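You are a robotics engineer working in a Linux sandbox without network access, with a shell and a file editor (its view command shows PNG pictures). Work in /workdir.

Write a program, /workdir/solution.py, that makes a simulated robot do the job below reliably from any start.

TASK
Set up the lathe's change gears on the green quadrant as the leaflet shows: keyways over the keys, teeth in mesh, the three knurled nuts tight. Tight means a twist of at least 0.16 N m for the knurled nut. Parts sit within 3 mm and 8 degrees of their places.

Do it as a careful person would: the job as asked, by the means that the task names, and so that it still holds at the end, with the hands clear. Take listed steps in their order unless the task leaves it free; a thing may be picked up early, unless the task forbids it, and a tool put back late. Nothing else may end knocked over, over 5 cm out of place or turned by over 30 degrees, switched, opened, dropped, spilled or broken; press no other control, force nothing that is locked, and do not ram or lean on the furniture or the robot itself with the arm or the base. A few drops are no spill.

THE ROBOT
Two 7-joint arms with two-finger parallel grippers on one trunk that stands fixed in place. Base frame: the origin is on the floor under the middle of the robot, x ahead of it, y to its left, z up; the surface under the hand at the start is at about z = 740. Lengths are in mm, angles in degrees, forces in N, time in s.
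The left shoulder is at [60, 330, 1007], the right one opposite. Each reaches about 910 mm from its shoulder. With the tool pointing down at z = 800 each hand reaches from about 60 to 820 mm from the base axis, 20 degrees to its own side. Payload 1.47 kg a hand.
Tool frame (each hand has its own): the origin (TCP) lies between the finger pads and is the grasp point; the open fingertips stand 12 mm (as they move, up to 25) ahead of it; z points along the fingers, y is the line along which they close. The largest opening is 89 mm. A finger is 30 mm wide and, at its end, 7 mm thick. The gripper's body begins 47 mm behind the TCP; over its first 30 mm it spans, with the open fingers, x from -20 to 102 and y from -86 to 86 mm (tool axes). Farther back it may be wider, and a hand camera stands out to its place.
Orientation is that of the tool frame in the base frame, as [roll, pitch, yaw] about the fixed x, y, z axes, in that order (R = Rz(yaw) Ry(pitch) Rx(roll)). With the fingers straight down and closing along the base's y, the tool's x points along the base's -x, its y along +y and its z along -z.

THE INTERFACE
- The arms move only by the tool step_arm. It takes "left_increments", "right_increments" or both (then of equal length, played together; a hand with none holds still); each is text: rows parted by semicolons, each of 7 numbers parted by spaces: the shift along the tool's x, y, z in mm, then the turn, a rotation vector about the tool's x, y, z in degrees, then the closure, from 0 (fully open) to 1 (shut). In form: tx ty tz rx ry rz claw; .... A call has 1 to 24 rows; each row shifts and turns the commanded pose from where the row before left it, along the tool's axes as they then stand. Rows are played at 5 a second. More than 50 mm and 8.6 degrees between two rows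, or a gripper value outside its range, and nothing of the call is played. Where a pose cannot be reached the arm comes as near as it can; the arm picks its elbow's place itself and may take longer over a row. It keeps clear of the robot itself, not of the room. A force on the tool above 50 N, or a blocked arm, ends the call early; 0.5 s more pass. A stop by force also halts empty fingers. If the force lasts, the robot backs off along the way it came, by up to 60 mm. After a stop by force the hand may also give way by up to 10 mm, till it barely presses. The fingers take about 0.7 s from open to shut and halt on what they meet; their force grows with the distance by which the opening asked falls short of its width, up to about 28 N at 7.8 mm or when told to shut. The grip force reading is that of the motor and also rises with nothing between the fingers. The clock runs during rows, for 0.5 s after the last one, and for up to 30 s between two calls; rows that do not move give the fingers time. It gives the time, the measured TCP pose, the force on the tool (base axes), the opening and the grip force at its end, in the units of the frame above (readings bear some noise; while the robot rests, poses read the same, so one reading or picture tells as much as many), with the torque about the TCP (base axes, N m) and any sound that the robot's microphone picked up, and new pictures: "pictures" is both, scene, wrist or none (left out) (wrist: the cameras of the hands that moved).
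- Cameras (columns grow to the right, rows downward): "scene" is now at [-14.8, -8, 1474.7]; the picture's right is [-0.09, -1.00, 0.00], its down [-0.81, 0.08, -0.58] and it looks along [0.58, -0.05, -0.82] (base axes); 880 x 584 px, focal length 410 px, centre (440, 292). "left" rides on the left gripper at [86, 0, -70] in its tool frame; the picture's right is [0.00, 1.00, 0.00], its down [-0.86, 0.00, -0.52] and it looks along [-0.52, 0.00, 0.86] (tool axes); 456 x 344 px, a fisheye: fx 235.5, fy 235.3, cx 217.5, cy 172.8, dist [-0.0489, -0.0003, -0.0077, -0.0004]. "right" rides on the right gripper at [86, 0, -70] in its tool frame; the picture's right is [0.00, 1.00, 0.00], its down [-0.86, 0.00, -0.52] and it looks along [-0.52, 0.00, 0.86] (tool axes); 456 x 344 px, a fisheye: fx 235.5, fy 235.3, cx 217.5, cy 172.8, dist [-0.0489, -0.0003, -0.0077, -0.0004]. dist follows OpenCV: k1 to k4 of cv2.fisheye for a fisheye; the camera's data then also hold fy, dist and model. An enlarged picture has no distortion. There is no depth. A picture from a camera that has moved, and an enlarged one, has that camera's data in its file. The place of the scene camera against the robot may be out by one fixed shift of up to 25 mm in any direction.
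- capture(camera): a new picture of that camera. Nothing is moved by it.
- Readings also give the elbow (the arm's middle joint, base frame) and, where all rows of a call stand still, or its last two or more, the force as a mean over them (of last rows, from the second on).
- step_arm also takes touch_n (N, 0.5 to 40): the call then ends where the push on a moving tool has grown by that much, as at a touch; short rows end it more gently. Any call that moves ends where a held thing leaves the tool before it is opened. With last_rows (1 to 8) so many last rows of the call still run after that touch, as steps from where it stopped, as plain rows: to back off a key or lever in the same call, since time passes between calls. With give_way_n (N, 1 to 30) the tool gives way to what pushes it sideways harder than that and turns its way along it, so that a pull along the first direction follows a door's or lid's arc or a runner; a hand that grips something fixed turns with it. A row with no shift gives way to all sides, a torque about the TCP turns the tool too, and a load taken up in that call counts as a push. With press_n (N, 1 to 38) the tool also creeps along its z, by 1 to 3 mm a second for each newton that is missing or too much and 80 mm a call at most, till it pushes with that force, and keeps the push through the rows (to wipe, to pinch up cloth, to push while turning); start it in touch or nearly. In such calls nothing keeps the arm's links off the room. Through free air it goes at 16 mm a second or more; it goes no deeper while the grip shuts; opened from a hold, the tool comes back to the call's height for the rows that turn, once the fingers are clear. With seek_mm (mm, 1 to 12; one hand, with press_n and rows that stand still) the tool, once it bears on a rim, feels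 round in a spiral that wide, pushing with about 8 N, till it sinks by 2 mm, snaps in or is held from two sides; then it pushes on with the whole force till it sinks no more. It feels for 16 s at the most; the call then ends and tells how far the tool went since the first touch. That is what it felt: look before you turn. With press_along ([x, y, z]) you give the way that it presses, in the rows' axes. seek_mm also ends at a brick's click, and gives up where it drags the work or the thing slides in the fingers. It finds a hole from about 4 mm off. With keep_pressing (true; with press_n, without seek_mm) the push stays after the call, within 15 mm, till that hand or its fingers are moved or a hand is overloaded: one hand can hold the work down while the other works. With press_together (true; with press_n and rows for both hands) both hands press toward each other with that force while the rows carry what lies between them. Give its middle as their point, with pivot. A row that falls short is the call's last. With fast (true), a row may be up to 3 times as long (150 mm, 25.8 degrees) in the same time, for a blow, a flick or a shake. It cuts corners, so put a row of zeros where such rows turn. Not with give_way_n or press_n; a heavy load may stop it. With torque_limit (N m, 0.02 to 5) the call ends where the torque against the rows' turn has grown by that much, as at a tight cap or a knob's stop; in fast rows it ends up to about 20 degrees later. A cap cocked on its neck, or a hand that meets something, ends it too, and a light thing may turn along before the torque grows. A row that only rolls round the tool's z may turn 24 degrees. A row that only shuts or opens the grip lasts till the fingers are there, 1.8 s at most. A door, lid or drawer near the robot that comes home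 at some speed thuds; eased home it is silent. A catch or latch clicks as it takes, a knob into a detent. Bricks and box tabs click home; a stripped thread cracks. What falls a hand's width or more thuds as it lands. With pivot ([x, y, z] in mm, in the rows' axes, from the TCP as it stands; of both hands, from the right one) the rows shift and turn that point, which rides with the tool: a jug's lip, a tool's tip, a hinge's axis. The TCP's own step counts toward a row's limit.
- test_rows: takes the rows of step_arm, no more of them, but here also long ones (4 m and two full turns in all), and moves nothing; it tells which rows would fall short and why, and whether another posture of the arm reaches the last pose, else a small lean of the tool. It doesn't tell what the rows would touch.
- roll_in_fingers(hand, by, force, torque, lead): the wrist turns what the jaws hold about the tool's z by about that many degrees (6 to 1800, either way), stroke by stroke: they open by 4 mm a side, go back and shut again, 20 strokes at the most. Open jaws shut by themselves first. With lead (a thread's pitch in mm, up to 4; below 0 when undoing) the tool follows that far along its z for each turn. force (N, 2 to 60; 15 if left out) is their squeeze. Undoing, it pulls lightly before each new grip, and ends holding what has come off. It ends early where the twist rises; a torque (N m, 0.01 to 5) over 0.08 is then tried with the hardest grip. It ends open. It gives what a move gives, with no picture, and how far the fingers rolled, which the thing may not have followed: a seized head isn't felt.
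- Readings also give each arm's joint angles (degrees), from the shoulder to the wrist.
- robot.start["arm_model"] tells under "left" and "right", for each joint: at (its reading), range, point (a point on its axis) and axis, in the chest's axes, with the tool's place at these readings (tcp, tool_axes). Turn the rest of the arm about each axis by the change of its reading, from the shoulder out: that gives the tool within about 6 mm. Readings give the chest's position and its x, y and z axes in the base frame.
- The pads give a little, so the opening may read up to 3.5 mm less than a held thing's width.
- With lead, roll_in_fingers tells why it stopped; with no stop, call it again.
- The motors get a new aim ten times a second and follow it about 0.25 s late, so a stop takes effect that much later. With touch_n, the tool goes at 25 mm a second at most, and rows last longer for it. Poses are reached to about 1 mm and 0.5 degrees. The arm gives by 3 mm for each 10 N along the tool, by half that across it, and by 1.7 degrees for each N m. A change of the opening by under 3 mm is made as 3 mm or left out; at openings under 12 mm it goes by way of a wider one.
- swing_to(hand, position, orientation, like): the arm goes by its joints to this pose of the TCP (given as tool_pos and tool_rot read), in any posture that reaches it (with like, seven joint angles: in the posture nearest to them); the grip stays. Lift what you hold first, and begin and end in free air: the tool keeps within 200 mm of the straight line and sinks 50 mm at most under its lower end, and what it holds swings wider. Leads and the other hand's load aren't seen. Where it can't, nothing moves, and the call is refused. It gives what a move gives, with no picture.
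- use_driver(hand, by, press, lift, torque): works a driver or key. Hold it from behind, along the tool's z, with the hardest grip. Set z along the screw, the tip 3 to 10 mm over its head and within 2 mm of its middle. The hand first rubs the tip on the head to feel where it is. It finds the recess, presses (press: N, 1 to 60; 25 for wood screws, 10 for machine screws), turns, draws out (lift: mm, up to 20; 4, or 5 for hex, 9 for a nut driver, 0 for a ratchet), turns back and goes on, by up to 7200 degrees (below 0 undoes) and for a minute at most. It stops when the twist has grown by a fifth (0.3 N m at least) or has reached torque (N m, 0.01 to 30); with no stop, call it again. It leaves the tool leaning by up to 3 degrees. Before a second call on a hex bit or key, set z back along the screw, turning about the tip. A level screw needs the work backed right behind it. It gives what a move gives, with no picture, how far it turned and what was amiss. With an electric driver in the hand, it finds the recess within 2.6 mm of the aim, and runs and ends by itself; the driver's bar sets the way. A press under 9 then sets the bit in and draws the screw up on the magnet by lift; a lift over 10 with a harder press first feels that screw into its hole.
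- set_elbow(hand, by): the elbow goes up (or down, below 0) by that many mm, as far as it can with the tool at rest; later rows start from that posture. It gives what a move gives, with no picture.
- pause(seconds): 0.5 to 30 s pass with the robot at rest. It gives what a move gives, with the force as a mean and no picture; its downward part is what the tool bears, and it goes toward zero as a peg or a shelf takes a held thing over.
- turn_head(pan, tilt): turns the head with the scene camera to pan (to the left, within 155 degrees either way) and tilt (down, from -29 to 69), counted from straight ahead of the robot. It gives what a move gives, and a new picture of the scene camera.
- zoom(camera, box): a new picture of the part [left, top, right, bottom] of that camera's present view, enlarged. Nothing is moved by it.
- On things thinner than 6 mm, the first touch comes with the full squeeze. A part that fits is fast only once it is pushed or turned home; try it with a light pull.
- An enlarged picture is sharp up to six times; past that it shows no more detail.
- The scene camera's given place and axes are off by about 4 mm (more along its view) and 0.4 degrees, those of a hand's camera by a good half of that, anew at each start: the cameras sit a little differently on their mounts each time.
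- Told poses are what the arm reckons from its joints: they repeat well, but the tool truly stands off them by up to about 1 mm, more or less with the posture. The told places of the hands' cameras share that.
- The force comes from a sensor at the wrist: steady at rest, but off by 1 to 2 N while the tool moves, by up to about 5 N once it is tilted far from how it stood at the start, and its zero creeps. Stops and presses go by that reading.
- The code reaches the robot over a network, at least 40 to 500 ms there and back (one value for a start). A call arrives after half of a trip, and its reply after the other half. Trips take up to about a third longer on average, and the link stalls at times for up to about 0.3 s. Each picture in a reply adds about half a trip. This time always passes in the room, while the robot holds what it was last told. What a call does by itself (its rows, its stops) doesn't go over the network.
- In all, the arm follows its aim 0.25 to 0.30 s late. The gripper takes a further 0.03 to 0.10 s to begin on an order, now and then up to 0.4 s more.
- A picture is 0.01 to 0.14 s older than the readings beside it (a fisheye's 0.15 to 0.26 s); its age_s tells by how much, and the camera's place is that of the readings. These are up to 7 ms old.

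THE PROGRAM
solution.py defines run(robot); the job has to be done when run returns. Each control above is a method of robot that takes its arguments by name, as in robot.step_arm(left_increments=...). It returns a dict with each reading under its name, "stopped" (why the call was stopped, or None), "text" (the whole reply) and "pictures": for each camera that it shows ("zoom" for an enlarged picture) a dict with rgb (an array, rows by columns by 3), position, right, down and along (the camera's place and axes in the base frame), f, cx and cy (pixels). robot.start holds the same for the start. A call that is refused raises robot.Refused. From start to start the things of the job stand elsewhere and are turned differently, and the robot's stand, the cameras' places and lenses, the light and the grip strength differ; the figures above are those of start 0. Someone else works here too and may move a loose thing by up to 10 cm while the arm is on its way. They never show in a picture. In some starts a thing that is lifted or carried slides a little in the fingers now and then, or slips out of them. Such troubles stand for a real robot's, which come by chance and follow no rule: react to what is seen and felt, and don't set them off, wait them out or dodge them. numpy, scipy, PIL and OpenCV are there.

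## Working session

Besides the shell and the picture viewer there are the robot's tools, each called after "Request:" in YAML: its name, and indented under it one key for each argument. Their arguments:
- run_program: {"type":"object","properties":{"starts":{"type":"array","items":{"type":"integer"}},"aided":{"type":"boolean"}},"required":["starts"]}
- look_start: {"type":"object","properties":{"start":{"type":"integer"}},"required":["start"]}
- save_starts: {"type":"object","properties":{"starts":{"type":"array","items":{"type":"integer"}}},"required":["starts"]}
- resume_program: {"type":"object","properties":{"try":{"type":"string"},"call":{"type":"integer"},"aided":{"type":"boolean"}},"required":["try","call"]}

Start 0 reads:
time: 0.0
left_tool_pos: [446.9, 120.8, 1021.2]
left_tool_rot: [180.0, 0.0, 180.0]
left_wrist_force: [0.0, 0.0, 0.0]
left_moment: [0.0, 0.0, 0.0]
left_grip_width: 88.7
left_grasp_force: 0.0
left_joint angles: [41.9, -7.6, -12.7, 116.0, -1.8, 71.4, -150.1]
left_elbow: [77.2, 329.9, 1304.0]
right_tool_pos: [502.1, -364.5, 1078.1]
right_tool_rot: [180.0, 0.0, 180.0]
right_wrist_force: [0.0, 0.0, 0.0]
right_moment: [0.0, 0.0, 0.0]
right_grip_width: 88.7
right_grasp_force: 0.1
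right_joint angles: [-87.3, -25.5, 67.3, 105.2, 23.5, 85.6, 155.9]
right_elbow: [103.0, -220.0, 1280.0]
chest position: [0.0, -0.1, 1006.7]
chest axes: [[1.0, -0.0002, 0.0], [0.0002, 1.0, 0.0], [0.0, 0.0, 1.0]]
head pan, tilt: [-5.3, 54.6]
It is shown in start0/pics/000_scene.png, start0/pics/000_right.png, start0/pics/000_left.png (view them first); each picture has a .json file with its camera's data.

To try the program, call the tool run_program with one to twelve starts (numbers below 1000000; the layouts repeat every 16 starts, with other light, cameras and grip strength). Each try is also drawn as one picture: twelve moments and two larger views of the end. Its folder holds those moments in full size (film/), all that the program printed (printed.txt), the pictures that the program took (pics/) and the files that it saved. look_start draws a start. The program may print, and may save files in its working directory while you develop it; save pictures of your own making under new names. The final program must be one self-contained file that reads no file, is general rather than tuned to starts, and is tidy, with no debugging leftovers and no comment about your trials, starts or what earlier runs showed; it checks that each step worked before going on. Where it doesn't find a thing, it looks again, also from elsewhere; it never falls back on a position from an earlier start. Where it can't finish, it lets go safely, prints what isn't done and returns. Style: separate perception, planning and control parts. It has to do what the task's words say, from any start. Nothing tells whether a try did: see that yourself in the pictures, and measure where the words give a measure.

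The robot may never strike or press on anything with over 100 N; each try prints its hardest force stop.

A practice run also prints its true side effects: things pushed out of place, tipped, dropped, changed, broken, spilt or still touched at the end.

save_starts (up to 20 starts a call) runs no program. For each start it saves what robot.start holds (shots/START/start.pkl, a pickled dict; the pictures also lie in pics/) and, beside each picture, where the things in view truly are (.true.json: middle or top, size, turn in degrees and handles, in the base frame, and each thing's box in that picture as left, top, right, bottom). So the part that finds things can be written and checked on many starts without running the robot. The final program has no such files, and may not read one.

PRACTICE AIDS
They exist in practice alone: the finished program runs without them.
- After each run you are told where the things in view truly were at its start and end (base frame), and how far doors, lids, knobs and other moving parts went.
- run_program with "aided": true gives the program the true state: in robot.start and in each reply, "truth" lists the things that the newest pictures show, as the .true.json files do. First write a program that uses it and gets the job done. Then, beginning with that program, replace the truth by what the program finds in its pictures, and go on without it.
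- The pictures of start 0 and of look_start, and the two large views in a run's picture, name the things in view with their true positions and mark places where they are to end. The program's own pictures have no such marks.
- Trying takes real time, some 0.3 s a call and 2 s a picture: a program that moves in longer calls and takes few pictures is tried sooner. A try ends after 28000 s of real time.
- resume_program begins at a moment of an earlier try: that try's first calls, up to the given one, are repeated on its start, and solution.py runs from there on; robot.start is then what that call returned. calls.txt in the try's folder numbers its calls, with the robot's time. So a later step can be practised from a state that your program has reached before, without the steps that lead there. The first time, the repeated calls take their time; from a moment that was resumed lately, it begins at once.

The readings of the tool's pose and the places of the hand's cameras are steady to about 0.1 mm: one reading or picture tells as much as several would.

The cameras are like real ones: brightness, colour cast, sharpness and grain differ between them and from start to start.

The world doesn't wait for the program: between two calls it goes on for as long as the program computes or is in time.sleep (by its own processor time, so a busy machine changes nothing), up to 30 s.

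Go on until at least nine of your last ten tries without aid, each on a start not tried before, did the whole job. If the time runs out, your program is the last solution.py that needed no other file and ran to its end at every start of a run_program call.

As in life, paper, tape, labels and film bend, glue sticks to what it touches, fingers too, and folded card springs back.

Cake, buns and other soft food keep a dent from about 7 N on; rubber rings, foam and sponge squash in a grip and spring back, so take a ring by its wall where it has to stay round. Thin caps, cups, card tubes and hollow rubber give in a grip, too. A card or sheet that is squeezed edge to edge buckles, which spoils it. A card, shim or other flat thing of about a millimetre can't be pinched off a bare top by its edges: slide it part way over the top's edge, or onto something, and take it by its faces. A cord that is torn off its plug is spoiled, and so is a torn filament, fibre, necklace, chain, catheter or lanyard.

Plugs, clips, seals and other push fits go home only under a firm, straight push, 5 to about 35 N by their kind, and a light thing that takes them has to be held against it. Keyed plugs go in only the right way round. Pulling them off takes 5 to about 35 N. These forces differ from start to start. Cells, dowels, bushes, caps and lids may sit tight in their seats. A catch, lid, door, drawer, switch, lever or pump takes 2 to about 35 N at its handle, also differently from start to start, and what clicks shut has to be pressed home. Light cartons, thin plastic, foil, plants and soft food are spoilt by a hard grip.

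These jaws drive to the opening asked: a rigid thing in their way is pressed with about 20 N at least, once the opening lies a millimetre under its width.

```bash
cd /workdir; ls -laR . | head -50; cat start0/pics/*.json; nproc; free -g; python3 -V; pip list 2>/dev/null
```

```text
.:
total 16
drwxr-xr-x  4 agent agent 4096 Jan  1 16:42 .
drwxr-xr-x 22 root  root  4096 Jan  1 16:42 ..
drwxr-xr-x  2 agent agent 4096 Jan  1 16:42 pics
drwxr-xr-x  3 agent agent 4096 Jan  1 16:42 start0

./pics:
total 8
drwxr-xr-x 2 agent agent 4096 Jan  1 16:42 .
drwxr-xr-x 4 agent agent 4096 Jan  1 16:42 ..

./start0:
total 12
drwxr-xr-x 3 agent agent 4096 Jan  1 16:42 .
drwxr-xr-x 4 agent agent 4096 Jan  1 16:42 ..
drwxr-xr-x 2 agent agent 4096 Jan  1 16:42 pics

./start0/pics:
total 1280
drwxr-xr-x 2 agent agent   4096 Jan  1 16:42 .
drwxr-xr-x 3 agent agent   4096 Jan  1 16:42 ..
-rw-r--r-- 1 agent agent    272 Jan  1  1970 000_left.json
-rw-r--r-- 1 agent agent 256849 Jan  1  1970 000_left.png
-rw-r--r-- 1 agent agent    275 Jan  1  1970 000_right.json
-rw-r--r-- 1 agent agent 251066 Jan  1  1970 000_right.png
-rw-r--r-- 1 agent agent    195 Jan  1  1970 000_scene.json
-rw-r--r-- 1 agent agent 775078 Jan  1  1970 000_scene.png
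{"position": [361.0, 119.8, 1091.9], "right": [0.0008, 1.0, -0.0004], "down": [0.8566, -0.0005, 0.516], "along": [0.516, -0.0006, -0.8566], "f": 235.5, "cx": 217.5, "cy": 172.8, "fy": 235.3, "dist": [-0.0489, -0.0003, -0.0077, -0.0004], "model": "fisheye", "age_s": 0.214}{"position": [416.8, -364.1, 1148.2], "right": [0.0007, 1.0, -0.0006], "down": [0.8564, -0.0003, 0.5164], "along": [0.5164, -0.0008, -0.8564], "f": 235.5, "cx": 217.5, "cy": 172.8, "fy": 235.3, "dist": [-0.0489, -0.0003, -0.0077, -0.0004], "model": "fisheye", "age_s": 0.203}{"position": [-14.8, -8.0, 1474.7], "right": [-0.0923, -0.9957, 0.0], "down": [-0.812, 0.0753, -0.5787], "along": [0.5762, -0.0534, -0.8155], "f": 410.4, "cx": 440.0, "cy": 292.0, "age_s": 0.111}2
               total        used        free      shared  buff/cache   available
Mem:               3           0           3           0           0           3
Swap:              0           0           0
Python 3.13.15
```

View /workdir/start0/pics/000_scene.png

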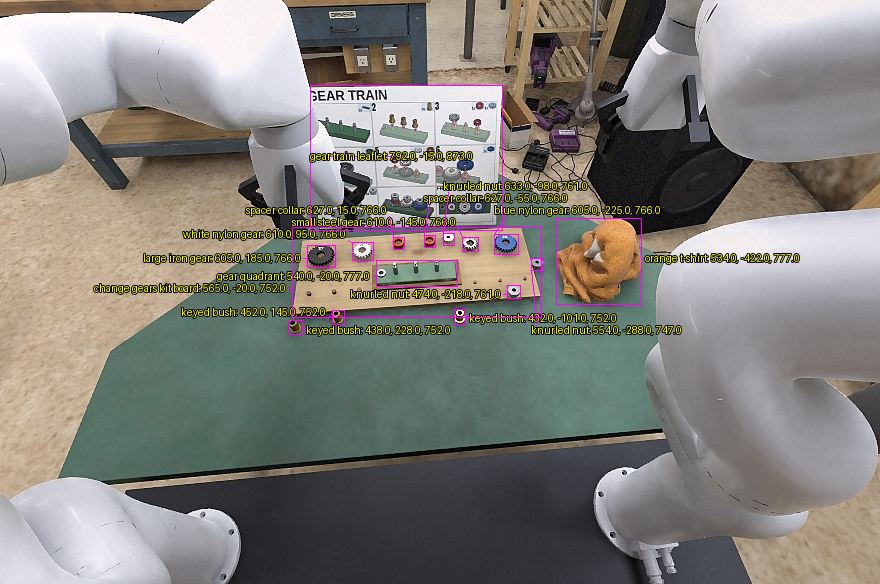

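View /workdir/start0/pics/000_left.png

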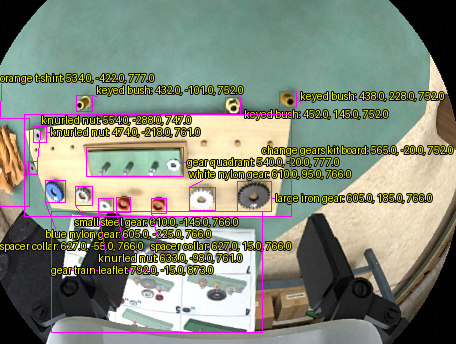

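View /workdir/start0/pics/000_right.png

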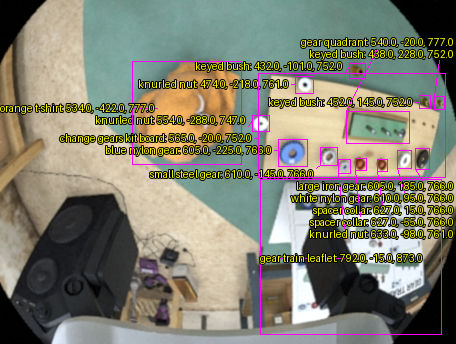

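Request:
save_starts:
  starts: [0,1,2,3,4,5,6,7,8,9,10,11,12,13,14,15]

```text
shots/0: start.pkl, pics/000_scene.true.json, pics/000_right.true.json, pics/000_left.true.json
shots/1: start.pkl, pics/000_scene.true.json, pics/000_right.true.json, pics/000_left.true.json
shots/2: start.pkl, pics/000_scene.true.json, pics/000_right.true.json, pics/000_left.true.json
shots/3: start.pkl, pics/000_scene.true.json, pics/000_right.true.json, pics/000_left.true.json
shots/4: start.pkl, pics/000_scene.true.json, pics/000_right.true.json, pics/000_left.true.json
shots/5: start.pkl, pics/000_scene.true.json, pics/000_right.true.json, pics/000_left.true.json
shots/6: start.pkl, pics/000_scene.true.json, pics/000_right.true.json, pics/000_left.true.json
shots/7: start.pkl, pics/000_scene.true.json, pics/000_right.true.json, pics/000_left.true.json
shots/8: start.pkl, pics/000_scene.true.json, pics/000_right.true.json, pics/000_left.true.json
shots/9: start.pkl, pics/000_scene.true.json, pics/000_right.true.json, pics/000_left.true.json
shots/10: start.pkl, pics/000_scene.true.json, pics/000_right.true.json, pics/000_left.true.json
shots/11: start.pkl, pics/000_scene.true.json, pics/000_right.true.json, pics/000_left.true.json
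shots/12: start.pkl, pics/000_scene.true.json, pics/000_right.true.json, pics/000_left.true.json
shots/13: start.pkl, pics/000_scene.true.json, pics/000_right.true.json, pics/000_left.true.json
shots/14: start.pkl, pics/000_scene.true.json, pics/000_right.true.json, pics/000_left.true.json
shots/15: start.pkl, pics/000_scene.true.json, pics/000_right.true.json, pics/000_left.true.json
```

```bash
cd /workdir; ls -R shots | head -40; cat shots/0/pics/*scene*.true.json; python3 -c "
import numpy, scipy, cv2, PIL; print(numpy.__version__, scipy.__version__, cv2.__version__, PIL.__version__)
import matplotlib"
```

```text
shots:
0
1
10
11
12
13
14
15
2
3
4
5
6
7
8
9

shots/0:
pics
start.pkl

shots/0/pics:
000_left.json
000_left.png
000_left.true.json
000_right.json
000_right.png
000_right.true.json
000_scene.json
000_scene.png
000_scene.true.json

shots/1:
pics
start.pkl

shots/1/pics:
000_left.json
000_left.png
{"time_s": 0.0, "things": [{"name": "keyed bush", "centre": [438.0, 228.0, 752.0], "size": [22.0, 22.0, 24.0], "yaw": 135.0, "tilt": 0, "foot_top_z": [740.0, 764.0], "box": [289, 320, 302, 334]}, {"name": "keyed bush", "centre": [452.0, 145.0, 752.0], "size": [22.0, 22.0, 24.0], "yaw": -102.0, "tilt": 0, "foot_top_z": [740.0, 764.0], "box": [332, 310, 344, 324]}, {"name": "keyed bush", "centre": [432.0, -101.0, 752.0], "size": [22.0, 22.0, 24.0], "yaw": 70.0, "tilt": 0, "foot_top_z": [740.0, 764.0], "box": [454, 309, 465, 324]}, {"name": "small steel gear", "centre": [610.0, -145.0, 766.0], "size": [36.0, 36.0, 10.0], "yaw": -90.0, "tilt": 0, "foot_top_z": [761.0, 771.0], "box": [462, 237, 478, 251]}, {"name": "large iron gear", "centre": [605.0, 185.0, 766.0], "size": [58.0, 58.0, 10.0], "yaw": -90.0, "tilt": 0, "foot_top_z": [761.0, 771.0], "box": [307, 245, 335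, 267]}, {"name": "white nylon gear", "centre": [610.0, 95.0, 766.0], "size": [44.0, 44.0, 10.0], "yaw": -90.0, "tilt": 0, "foot_top_z": [761.0, 771.0], "box": [352, 242, 373, 260]}, {"name": "blue nylon gear", "centre": [605.0, -225.0, 766.0], "size": [52.0, 52.0, 10.0], "yaw": -90.0, "tilt": 0, "foot_top_z": [761.0, 771.0], "box": [494, 234, 518, 254]}, {"name": "spacer collar", "centre": [627.0, 15.0, 766.0], "size": [25.0, 25.0, 10.0], "yaw": -90.0, "tilt": 0, "foot_top_z": [761.0, 771.0], "box": [393, 237, 404, 249]}, {"name": "spacer collar", "centre": [627.0, -55.0, 766.0], "size": [25.0, 25.0, 10.0], "yaw": -90.0, "tilt": 0, "foot_top_z": [761.0, 771.0], "box": [424, 235, 435, 247]}, {"name": "knurled nut", "centre": [474.0, -218.0, 761.0], "size": [25.0, 25.0, 15.0], "yaw": -35.0, "tilt": 0, "foot_top_z": [754.0, 769.0], "box": [507, 285, 520, 298]}, {"name": "knurled nut", "centre": [633.0, -98.0, 761.0], "size": [25.0, 25.0, 15.0], "yaw": 9.0, "tilt": 0, "foot_top_z": [754.0, 769.0], "box": [443, 233, 454, 245]}, {"name": "knurled nut", "centre": [554.0, -288.0, 747.0], "size": [25.0, 25.0, 15.0], "yaw": -103.0, "tilt": 0, "foot_top_z": [740.0, 755.0], "box": [531, 258, 543, 270]}, {"name": "orange t-shirt", "centre": [534.0, -422.0, 777.0], "corners": [[582.0, -340.0, 746.0], [473.0, -328.0, 745.0], [499.0, -496.0, 742.0], [608.0, -510.0, 742.0]], "top_z": 865.0, "own_corners": [[462.0, -421.0, 741.0], [533.0, -408.0, 742.0], [586.0, -511.0, 741.0], [485.0, -348.0, 742.0]], "lies_open": 0.18, "neck": [623.0, -433.0, 745.0], "box": [556, 218, 641, 304]}, {"name": "gear quadrant", "centre": [540.0, -20.0, 777.0], "size": [170.0, 48.0, 46.0], "yaw": -90.0, "tilt": 0, "foot_top_z": [754.0, 800.0], "box": [376, 260, 457, 286]}, {"name": "change gears kit board", "centre":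 [565.0, -20.0, 752.0], "size": [510.0, 200.0, 25.0], "yaw": -90.0, "tilt": 0, "foot_top_z": [740.0, 765.0], "box": [292, 227, 541, 317]}, {"name": "gear train leaflet", "centre": [792.0, -15.0, 873.0], "size": [420.0, 193.0, 265.0], "yaw": -93.0, "tilt": 0, "foot_top_z": [740.0, 1005.0], "box": [310, 85, 502, 230]}]}2.3.5 1.16.1 4.12.0 12.3.0Traceback (most recent call last):
  File "<string>", line 3, in <module>
    import matplotlib
ModuleNotFoundError: No module named 'matplotlib'
```

```bash
cd /workdir; python3 -c "
import pickle, json
d=pickle.load(open('shots/0/start.pkl','rb'))
for k,v in d.items():
    if k=='pictures':
        for c,p in v.items(): print(c,{a:(b if a!='rgb' else b.shape) for a,b in p.items()})
    else: print(k,repr(v))
for s in range(16):
    print('---',s)
    t=json.load(open(f'shots/{s}/pics/000_scene.true.json'))
    seen=set()
    for cam in ['scene','left','right']:
      for x in json.load(open(f'shots/{s}/pics/000_{cam}.true.json'))['things']:
        key=(x['name'],tuple(x['centre']))
        if key in seen: continue
        seen.add(key)
        print('  ',x['name'],x['centre'],x.get('size'),x.get('yaw'),x.get('tilt'),cam if cam!='scene' else '')
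" > /tmp/o.txt; head -120 /tmp/o.txt
```

```text
stopped None
text 'time: 0.0\nleft_tool_pos: [446.9, 120.8, 1021.2]\nleft_tool_rot: [180.0, 0.0, 180.0]\nleft_wrist_force: [0.0, 0.0, 0.0]\nleft_moment: [0.0, 0.0, 0.0]\nleft_grip_width: 88.7\nleft_grasp_force: 0.0\nleft_joint angles: [41.9, -7.6, -12.7, 116.0, -1.8, 71.4, -150.1]\nleft_elbow: [77.2, 329.9, 1304.0]\nright_tool_pos: [502.1, -364.5, 1078.1]\nright_tool_rot: [180.0, 0.0, 180.0]\nright_wrist_force: [0.0, 0.0, 0.0]\nright_moment: [0.0, 0.0, 0.0]\nright_grip_width: 88.7\nright_grasp_force: 0.1\nright_joint angles: [-87.3, -25.5, 67.3, 105.2, 23.5, 85.6, 155.9]\nright_elbow: [103.0, -220.0, 1280.0]\nchest position: [0.0, -0.1, 1006.7]\nchest axes: [[1.0, -0.0002, 0.0], [0.0002, 1.0, 0.0], [0.0, 0.0, 1.0]]\nhead pan, tilt: [-5.3, 54.6]'
time 0.0
left_tool_pos [446.9, 120.8, 1021.2]
left_tool_rot [180.0, 0.0, 180.0]
left_wrist_force [0.0, 0.0, 0.0]
left_moment [0.0, 0.0, 0.0]
left_grip_width 88.7
left_grasp_force 0.0
left_joint angles [41.9, -7.6, -12.7, 116.0, -1.8, 71.4, -150.1]
left_elbow [77.2, 329.9, 1304.0]
right_tool_pos [502.1, -364.5, 1078.1]
right_tool_rot [180.0, 0.0, 180.0]
right_wrist_force [0.0, 0.0, 0.0]
right_moment [0.0, 0.0, 0.0]
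right_grip_width 88.7
right_grasp_force 0.1
right_joint angles [-87.3, -25.5, 67.3, 105.2, 23.5, 85.6, 155.9]
right_elbow [103.0, -220.0, 1280.0]
chest position [0.0, -0.1, 1006.7]
chest axes [[1.0, -0.0002, 0.0], [0.0002, 1.0, 0.0], [0.0, 0.0, 1.0]]
head pan, tilt [-5.3, 54.6]
scene {'position': array([ -14.8,   -8. , 1474.7]), 'right': array([-0.0923, -0.9957,  0.    ]), 'down': array([-0.812 ,  0.0753, -0.5787]), 'along': array([ 0.5762, -0.0534, -0.8155]), 'f': 410.4, 'cx': 440.0, 'cy': 292.0, 'age_s': 0.111, 'rgb': (584, 880, 3)}
right {'position': array([ 416.8, -364.1, 1148.2]), 'right': array([ 7.e-04,  1.e+00, -6.e-04]), 'down': array([ 8.564e-01, -3.000e-04,  5.164e-01]), 'along': array([ 5.164e-01, -8.000e-04, -8.564e-01]), 'f': 235.5, 'cx': 217.5, 'cy': 172.8, 'fy': 235.3, 'dist': array([-0.0489, -0.0003, -0.0077, -0.0004]), 'model': 'fisheye', 'age_s': 0.203, 'rgb': (344, 456, 3)}
left {'position': array([ 361. ,  119.8, 1091.9]), 'right': array([ 8.e-04,  1.e+00, -4.e-04]), 'down': array([ 8.566e-01, -5.000e-04,  5.160e-01]), 'along': array([ 5.160e-01, -6.000e-04, -8.566e-01]), 'f': 235.5, 'cx': 217.5, 'cy': 172.8, 'fy': 235.3, 'dist': array([-0.0489, -0.0003, -0.0077, -0.0004]), 'model': 'fisheye', 'age_s': 0.214, 'rgb': (344, 456, 3)}
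arm_model {'left': {'at': [41.94, -7.56, -12.74, 116.03, -1.77, 71.36, -150.13], 'range': [[-175.0, 175.0], [-116.0, 118.0], [-175.0, 175.0], [-3.0, 181.0], [-175.0, 175.0], [-95.0, 178.0], [-175.0, 175.0]], 'point': [[60.0, 330.0, 0.0], [60.0, 330.0, 0.0], [31.3, 355.8, 290.5], [76.8, 330.4, 297.2], [380.9, 158.6, 261.1], [380.9, 158.6, 261.1], [446.8, 120.8, 164.1]], 'axis': [[0.0, 0.0, -1.0], [0.6683, 0.7439, 0.0], [0.0979, -0.0879, -0.9913], [0.4892, 0.8717, -0.029], [-0.8217, 0.4718, 0.3197], [0.498, 0.8672, 0.0002], [0.0001, -0.0002, 1.0]], 'slides': [False, False, False, False, False, False, False], 'tcp': [446.8, 120.8, 14.3], 'tool_axes': [[-1.0, -0.0001, 0.0001], [-0.0001, 1.0, 0.0002], [-0.0001, 0.0002, -1.0]]}, 'right': {'at': [-87.3, -25.54, 67.26, 105.22, 23.5, 85.63, 155.89], 'range': [[-175.0, 175.0], [-116.0, 118.0], [-175.0, 175.0], [-3.0, 181.0], [-175.0, 175.0], [-95.0, 178.0], [-175.0, 175.0]], 'point': [[60.0, -330.0, 0.0], [60.0, -330.0, 0.0], [54.0, -203.8, 264.4], [103.3, -219.8, 273.1], [432.5, -333.3, 318.0], [432.5, -333.3, 318.0], [501.9, -364.4, 221.0]], 'axis': [[0.0, 0.0, 1.0], [0.9989, 0.0471, 0.0], [-0.0203, 0.4307, 0.9023], [0.3469, 0.8494, -0.3976], [0.9101, -0.4073, -0.076], [0.4085, 0.9128, 0.0], [0.0002, -0.0001, -1.0]], 'slides': [False, False, False, False, False, False, False], 'tcp': [502.0, -364.4, 71.2], 'tool_axes': [[-1.0, -0.0001, -0.0002], [-0.0001, 1.0, -0.0001], [0.0002, -0.0001, -1.0]]}}
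--- 0
   keyed bush [438.0, 228.0, 752.0] [22.0, 22.0, 24.0] 135.0 0 
   keyed bush [452.0, 145.0, 752.0] [22.0, 22.0, 24.0] -102.0 0 
   keyed bush [432.0, -101.0, 752.0] [22.0, 22.0, 24.0] 70.0 0 
   small steel gear [610.0, -145.0, 766.0] [36.0, 36.0, 10.0] -90.0 0 
   large iron gear [605.0, 185.0, 766.0] [58.0, 58.0, 10.0] -90.0 0 
   white nylon gear [610.0, 95.0, 766.0] [44.0, 44.0, 10.0] -90.0 0 
   blue nylon gear [605.0, -225.0, 766.0] [52.0, 52.0, 10.0] -90.0 0 
   spacer collar [627.0, 15.0, 766.0] [25.0, 25.0, 10.0] -90.0 0 
   spacer collar [627.0, -55.0, 766.0] [25.0, 25.0, 10.0] -90.0 0 
   knurled nut [474.0, -218.0, 761.0] [25.0, 25.0, 15.0] -35.0 0 
   knurled nut [633.0, -98.0, 761.0] [25.0, 25.0, 15.0] 9.0 0 
   knurled nut [554.0, -288.0, 747.0] [25.0, 25.0, 15.0] -103.0 0 
   orange t-shirt [534.0, -422.0, 777.0] None None None 
   gear quadrant [540.0, -20.0, 777.0] [170.0, 48.0, 46.0] -90.0 0 
   change gears kit board [565.0, -20.0, 752.0] [510.0, 200.0, 25.0] -90.0 0 
   gear train leaflet [792.0, -15.0, 873.0] [420.0, 193.0, 265.0] -93.0 0 
--- 1
   keyed bush [480.0, 129.0, 766.0] [22.0, 22.0, 24.0] 178.0 0 
   keyed bush [432.0, -101.0, 752.0] [22.0, 22.0, 24.0] -163.0 0 
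   keyed bush [479.0, -34.0, 766.0] [22.0, 22.0, 24.0] 96.0 0 
   small steel gear [610.0, -245.0, 766.0] [36.0, 36.0, 10.0] -90.0 0 
   large iron gear [605.0, 85.0, 766.0] [58.0, 58.0, 10.0] -90.0 0 
   white nylon gear [610.0, -5.0, 766.0] [44.0, 44.0, 10.0] -90.0 0 
   blue nylon gear [605.0, -325.0, 766.0] [52.0, 52.0, 10.0] -90.0 0 
   spacer collar [627.0, -85.0, 766.0] [25.0, 25.0, 10.0] -90.0 0 
   spacer collar [627.0, -155.0, 766.0] [25.0, 25.0, 10.0] -90.0 0 
   knurled nut [467.0, -296.0, 761.0] [25.0, 25.0, 15.0] 94.0 0 
   knurled nut [496.0, 25.0, 761.0] [25.0, 25.0, 15.0] -137.0 0 
   knurled nut [556.0, -261.0, 761.0] [25.0, 25.0, 15.0] 8.0 0 
   orange t-shirt [534.0, -522.0, 777.0] None None None 
   gear quadrant [540.0, -120.0, 777.0] [170.0, 48.0, 46.0] -90.0 0 
   change gears kit board [565.0, -120.0, 752.0] [510.0, 200.0, 25.0] -90.0 0 
   gear train leaflet [795.0, -108.0, 873.0] [420.0, 193.0, 265.0] -91.0 0 
--- 2
   keyed bush [742.0, 119.0, 750.0] [22.0, 22.0, 24.0] 76.0 99 
   keyed bush [519.0, -11.0, 766.0] [22.0, 22.0, 24.0] 151.0 0 
   keyed bush [470.0, -208.0, 752.0] [22.0, 22.0, 24.0] -20.0 0 
   small steel gear [660.0, -145.0, 766.0] [36.0, 36.0, 10.0] -90.0 0 
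   large iron gear [655.0, 185.0, 766.0] [58.0, 58.0, 10.0] -90.0 0 
   white nylon gear [660.0, 95.0, 766.0] [44.0, 44.0, 10.0] -90.0 0 
   blue nylon gear [655.0, -225.0, 766.0] [52.0, 52.0, 10.0] -90.0 0 
   spacer collar [677.0, 15.0, 766.0] [25.0, 25.0, 10.0] -90.0 0 
   spacer collar [677.0, -55.0, 766.0] [25.0, 25.0, 10.0] -90.0 0 
   knurled nut [485.0, 52.0, 747.0] [25.0, 25.0, 15.0] 132.0 0 
   knurled nut [461.0, -50.0, 747.0] [25.0, 25.0, 15.0] -83.0 0 
   knurled nut [489.0, -255.0, 747.0] [25.0, 25.0, 15.0] 92.0 0 
   gear quadrant [590.0, -20.0, 777.0] [170.0, 48.0, 46.0] -90.0 0 
   change gears kit board [615.0, -20.0, 752.0] [510.0, 200.0, 25.0] -90.0 0 
   orange t-shirt [584.0, -422.0, 777.0] None None None 
--- 3
   keyed bush [538.0, 57.0, 766.0] [22.0, 22.0, 24.0] 72.0 0 
   keyed bush [497.0, 210.0, 752.0] [22.0, 22.0, 24.0] 49.0 0 
   keyed bush [529.0, -45.0, 766.0] [22.0, 22.0, 24.0] 41.0 0 
   small steel gear [660.0, -145.0, 766.0] [36.0, 36.0, 10.0] -90.0 0 
   large iron gear [655.0, 185.0, 766.0] [58.0, 58.0, 10.0] -90.0 0 
   white nylon gear [660.0, 95.0, 766.0] [44.0, 44.0, 10.0] -90.0 0 
   blue nylon gear [655.0, -225.0, 766.0] [52.0, 52.0, 10.0] -90.0 0 
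   spacer collar [677.0, 15.0, 766.0] [25.0, 25.0, 10.0] -90.0 0 
   spacer collar [677.0, -55.0, 766.0] [25.0, 25.0, 10.0] -90.0 0 
   knurled nut [730.0, -104.0, 752.0] [25.0, 25.0, 15.0] 92.0 90 
   knurled nut [603.0, -221.0, 761.0] [25.0, 25.0, 15.0] 95.0 0 
   knurled nut [471.0, -194.0, 747.0] [25.0, 25.0, 15.0] -22.0 0 
   gear quadrant [590.0, -20.0, 777.0] [170.0, 48.0, 46.0] -90.0 0 
   change gears kit board [615.0, -20.0, 752.0] [510.0, 200.0, 25.0] -90.0 0 
   orange t-shirt [584.0, -422.0, 777.0] None None None 
--- 4
   keyed bush [497.0, -44.0, 752.0] [22.0, 22.0, 24.0] -102.0 0 
   keyed bush [543.0, 185.0, 766.0] [22.0, 22.0, 24.0] -132.0 0 
   keyed bush [487.0, -187.0, 752.0] [22.0, 22.0, 24.0] 77.0 0 
   small steel gear [660.0, -145.0, 766.0] [36.0, 36.0, 10.0] -90.0 0 
   large iron gear [655.0, 185.0, 766.0] [58.0, 58.0, 10.0] -90.0 0 
   white nylon gear [660.0, 95.0, 766.0] [44.0, 44.0, 10.0] -90.0 0 
   blue nylon gear [655.0, -225.0, 766.0] [52.0, 52.0, 10.0] -90.0 0 
   spacer collar [677.0, 15.0, 766.0] [25.0, 25.0, 10.0] -90.0 0 
   spacer collar [677.0, -55.0, 766.0] [25.0, 25.0, 10.0] -90.0 0 
   knurled nut [493.0, -293.0, 747.0] [25.0, 25.0, 15.0] -67.0 0 
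   knurled nut [574.0, -259.0, 761.0] [25.0, 25.0, 15.0] -117.0 0 
   knurled nut [475.0, -237.0, 747.0] [25.0, 25.0, 15.0] 45.0 0 
   gear quadrant [590.0, -20.0, 777.0] [170.0, 48.0, 46.0] -90.0 0 
   change gears kit board [615.0, -20.0, 752.0] [510.0, 200.0, 25.0] -90.0 0 
   orange t-shirt [584.0, -422.0, 777.0] None None None 
   gear train leaflet [874.0, 1.0, 873.0] [420.0, 193.0, 265.0] -90.0 0 
--- 5
   keyed bush [712.0, 129.0, 766.0] [22.0, 22.0, 24.0] 51.0 0 
   keyed bush [499.0, -97.0, 752.0] [22.0, 22.0, 24.0] 7.0 0 
   keyed bush [482.0, -34.0, 752.0] [22.0, 22.0, 24.0] 101.0 0 
   small steel gear [660.0, -145.0, 766.0] [36.0, 36.0, 10.0] -90.0 0 
   large iron gear [655.0, 185.0, 766.0] [58.0, 58.0, 10.0] -90.0 0 
   white nylon gear [660.0, 95.0, 766.0] [44.0, 44.0, 10.0] -90.0 0 
   blue nylon gear [655.0, -225.0, 766.0] [52.0, 52.0, 10.0] -90.0 0 
   spacer collar [677.0, 15.0, 766.0] [25.0, 25.0, 10.0] -90.0 0 
   spacer collar [677.0, -55.0, 766.0] [25.0, 25.0, 10.0] -90.0 0 
   knurled nut [516.0, 14.0, 761.0] [25.0, 25.0, 15.0] 90.0 0 
```

```bash
cd /workdir; mkdir -p my; python3 -c "
from PIL import Image
for g in range(4):
    W=Image.new('RGB',(1760,1168))
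    for i in range(4):
        W.paste(Image.open(f'shots/{g*4+i}/pics/000_scene.png'),((i%2)*880,(i//2)*584))
    W.save(f'my/sheet{g}.png')
"
```

```text
(no output)
```

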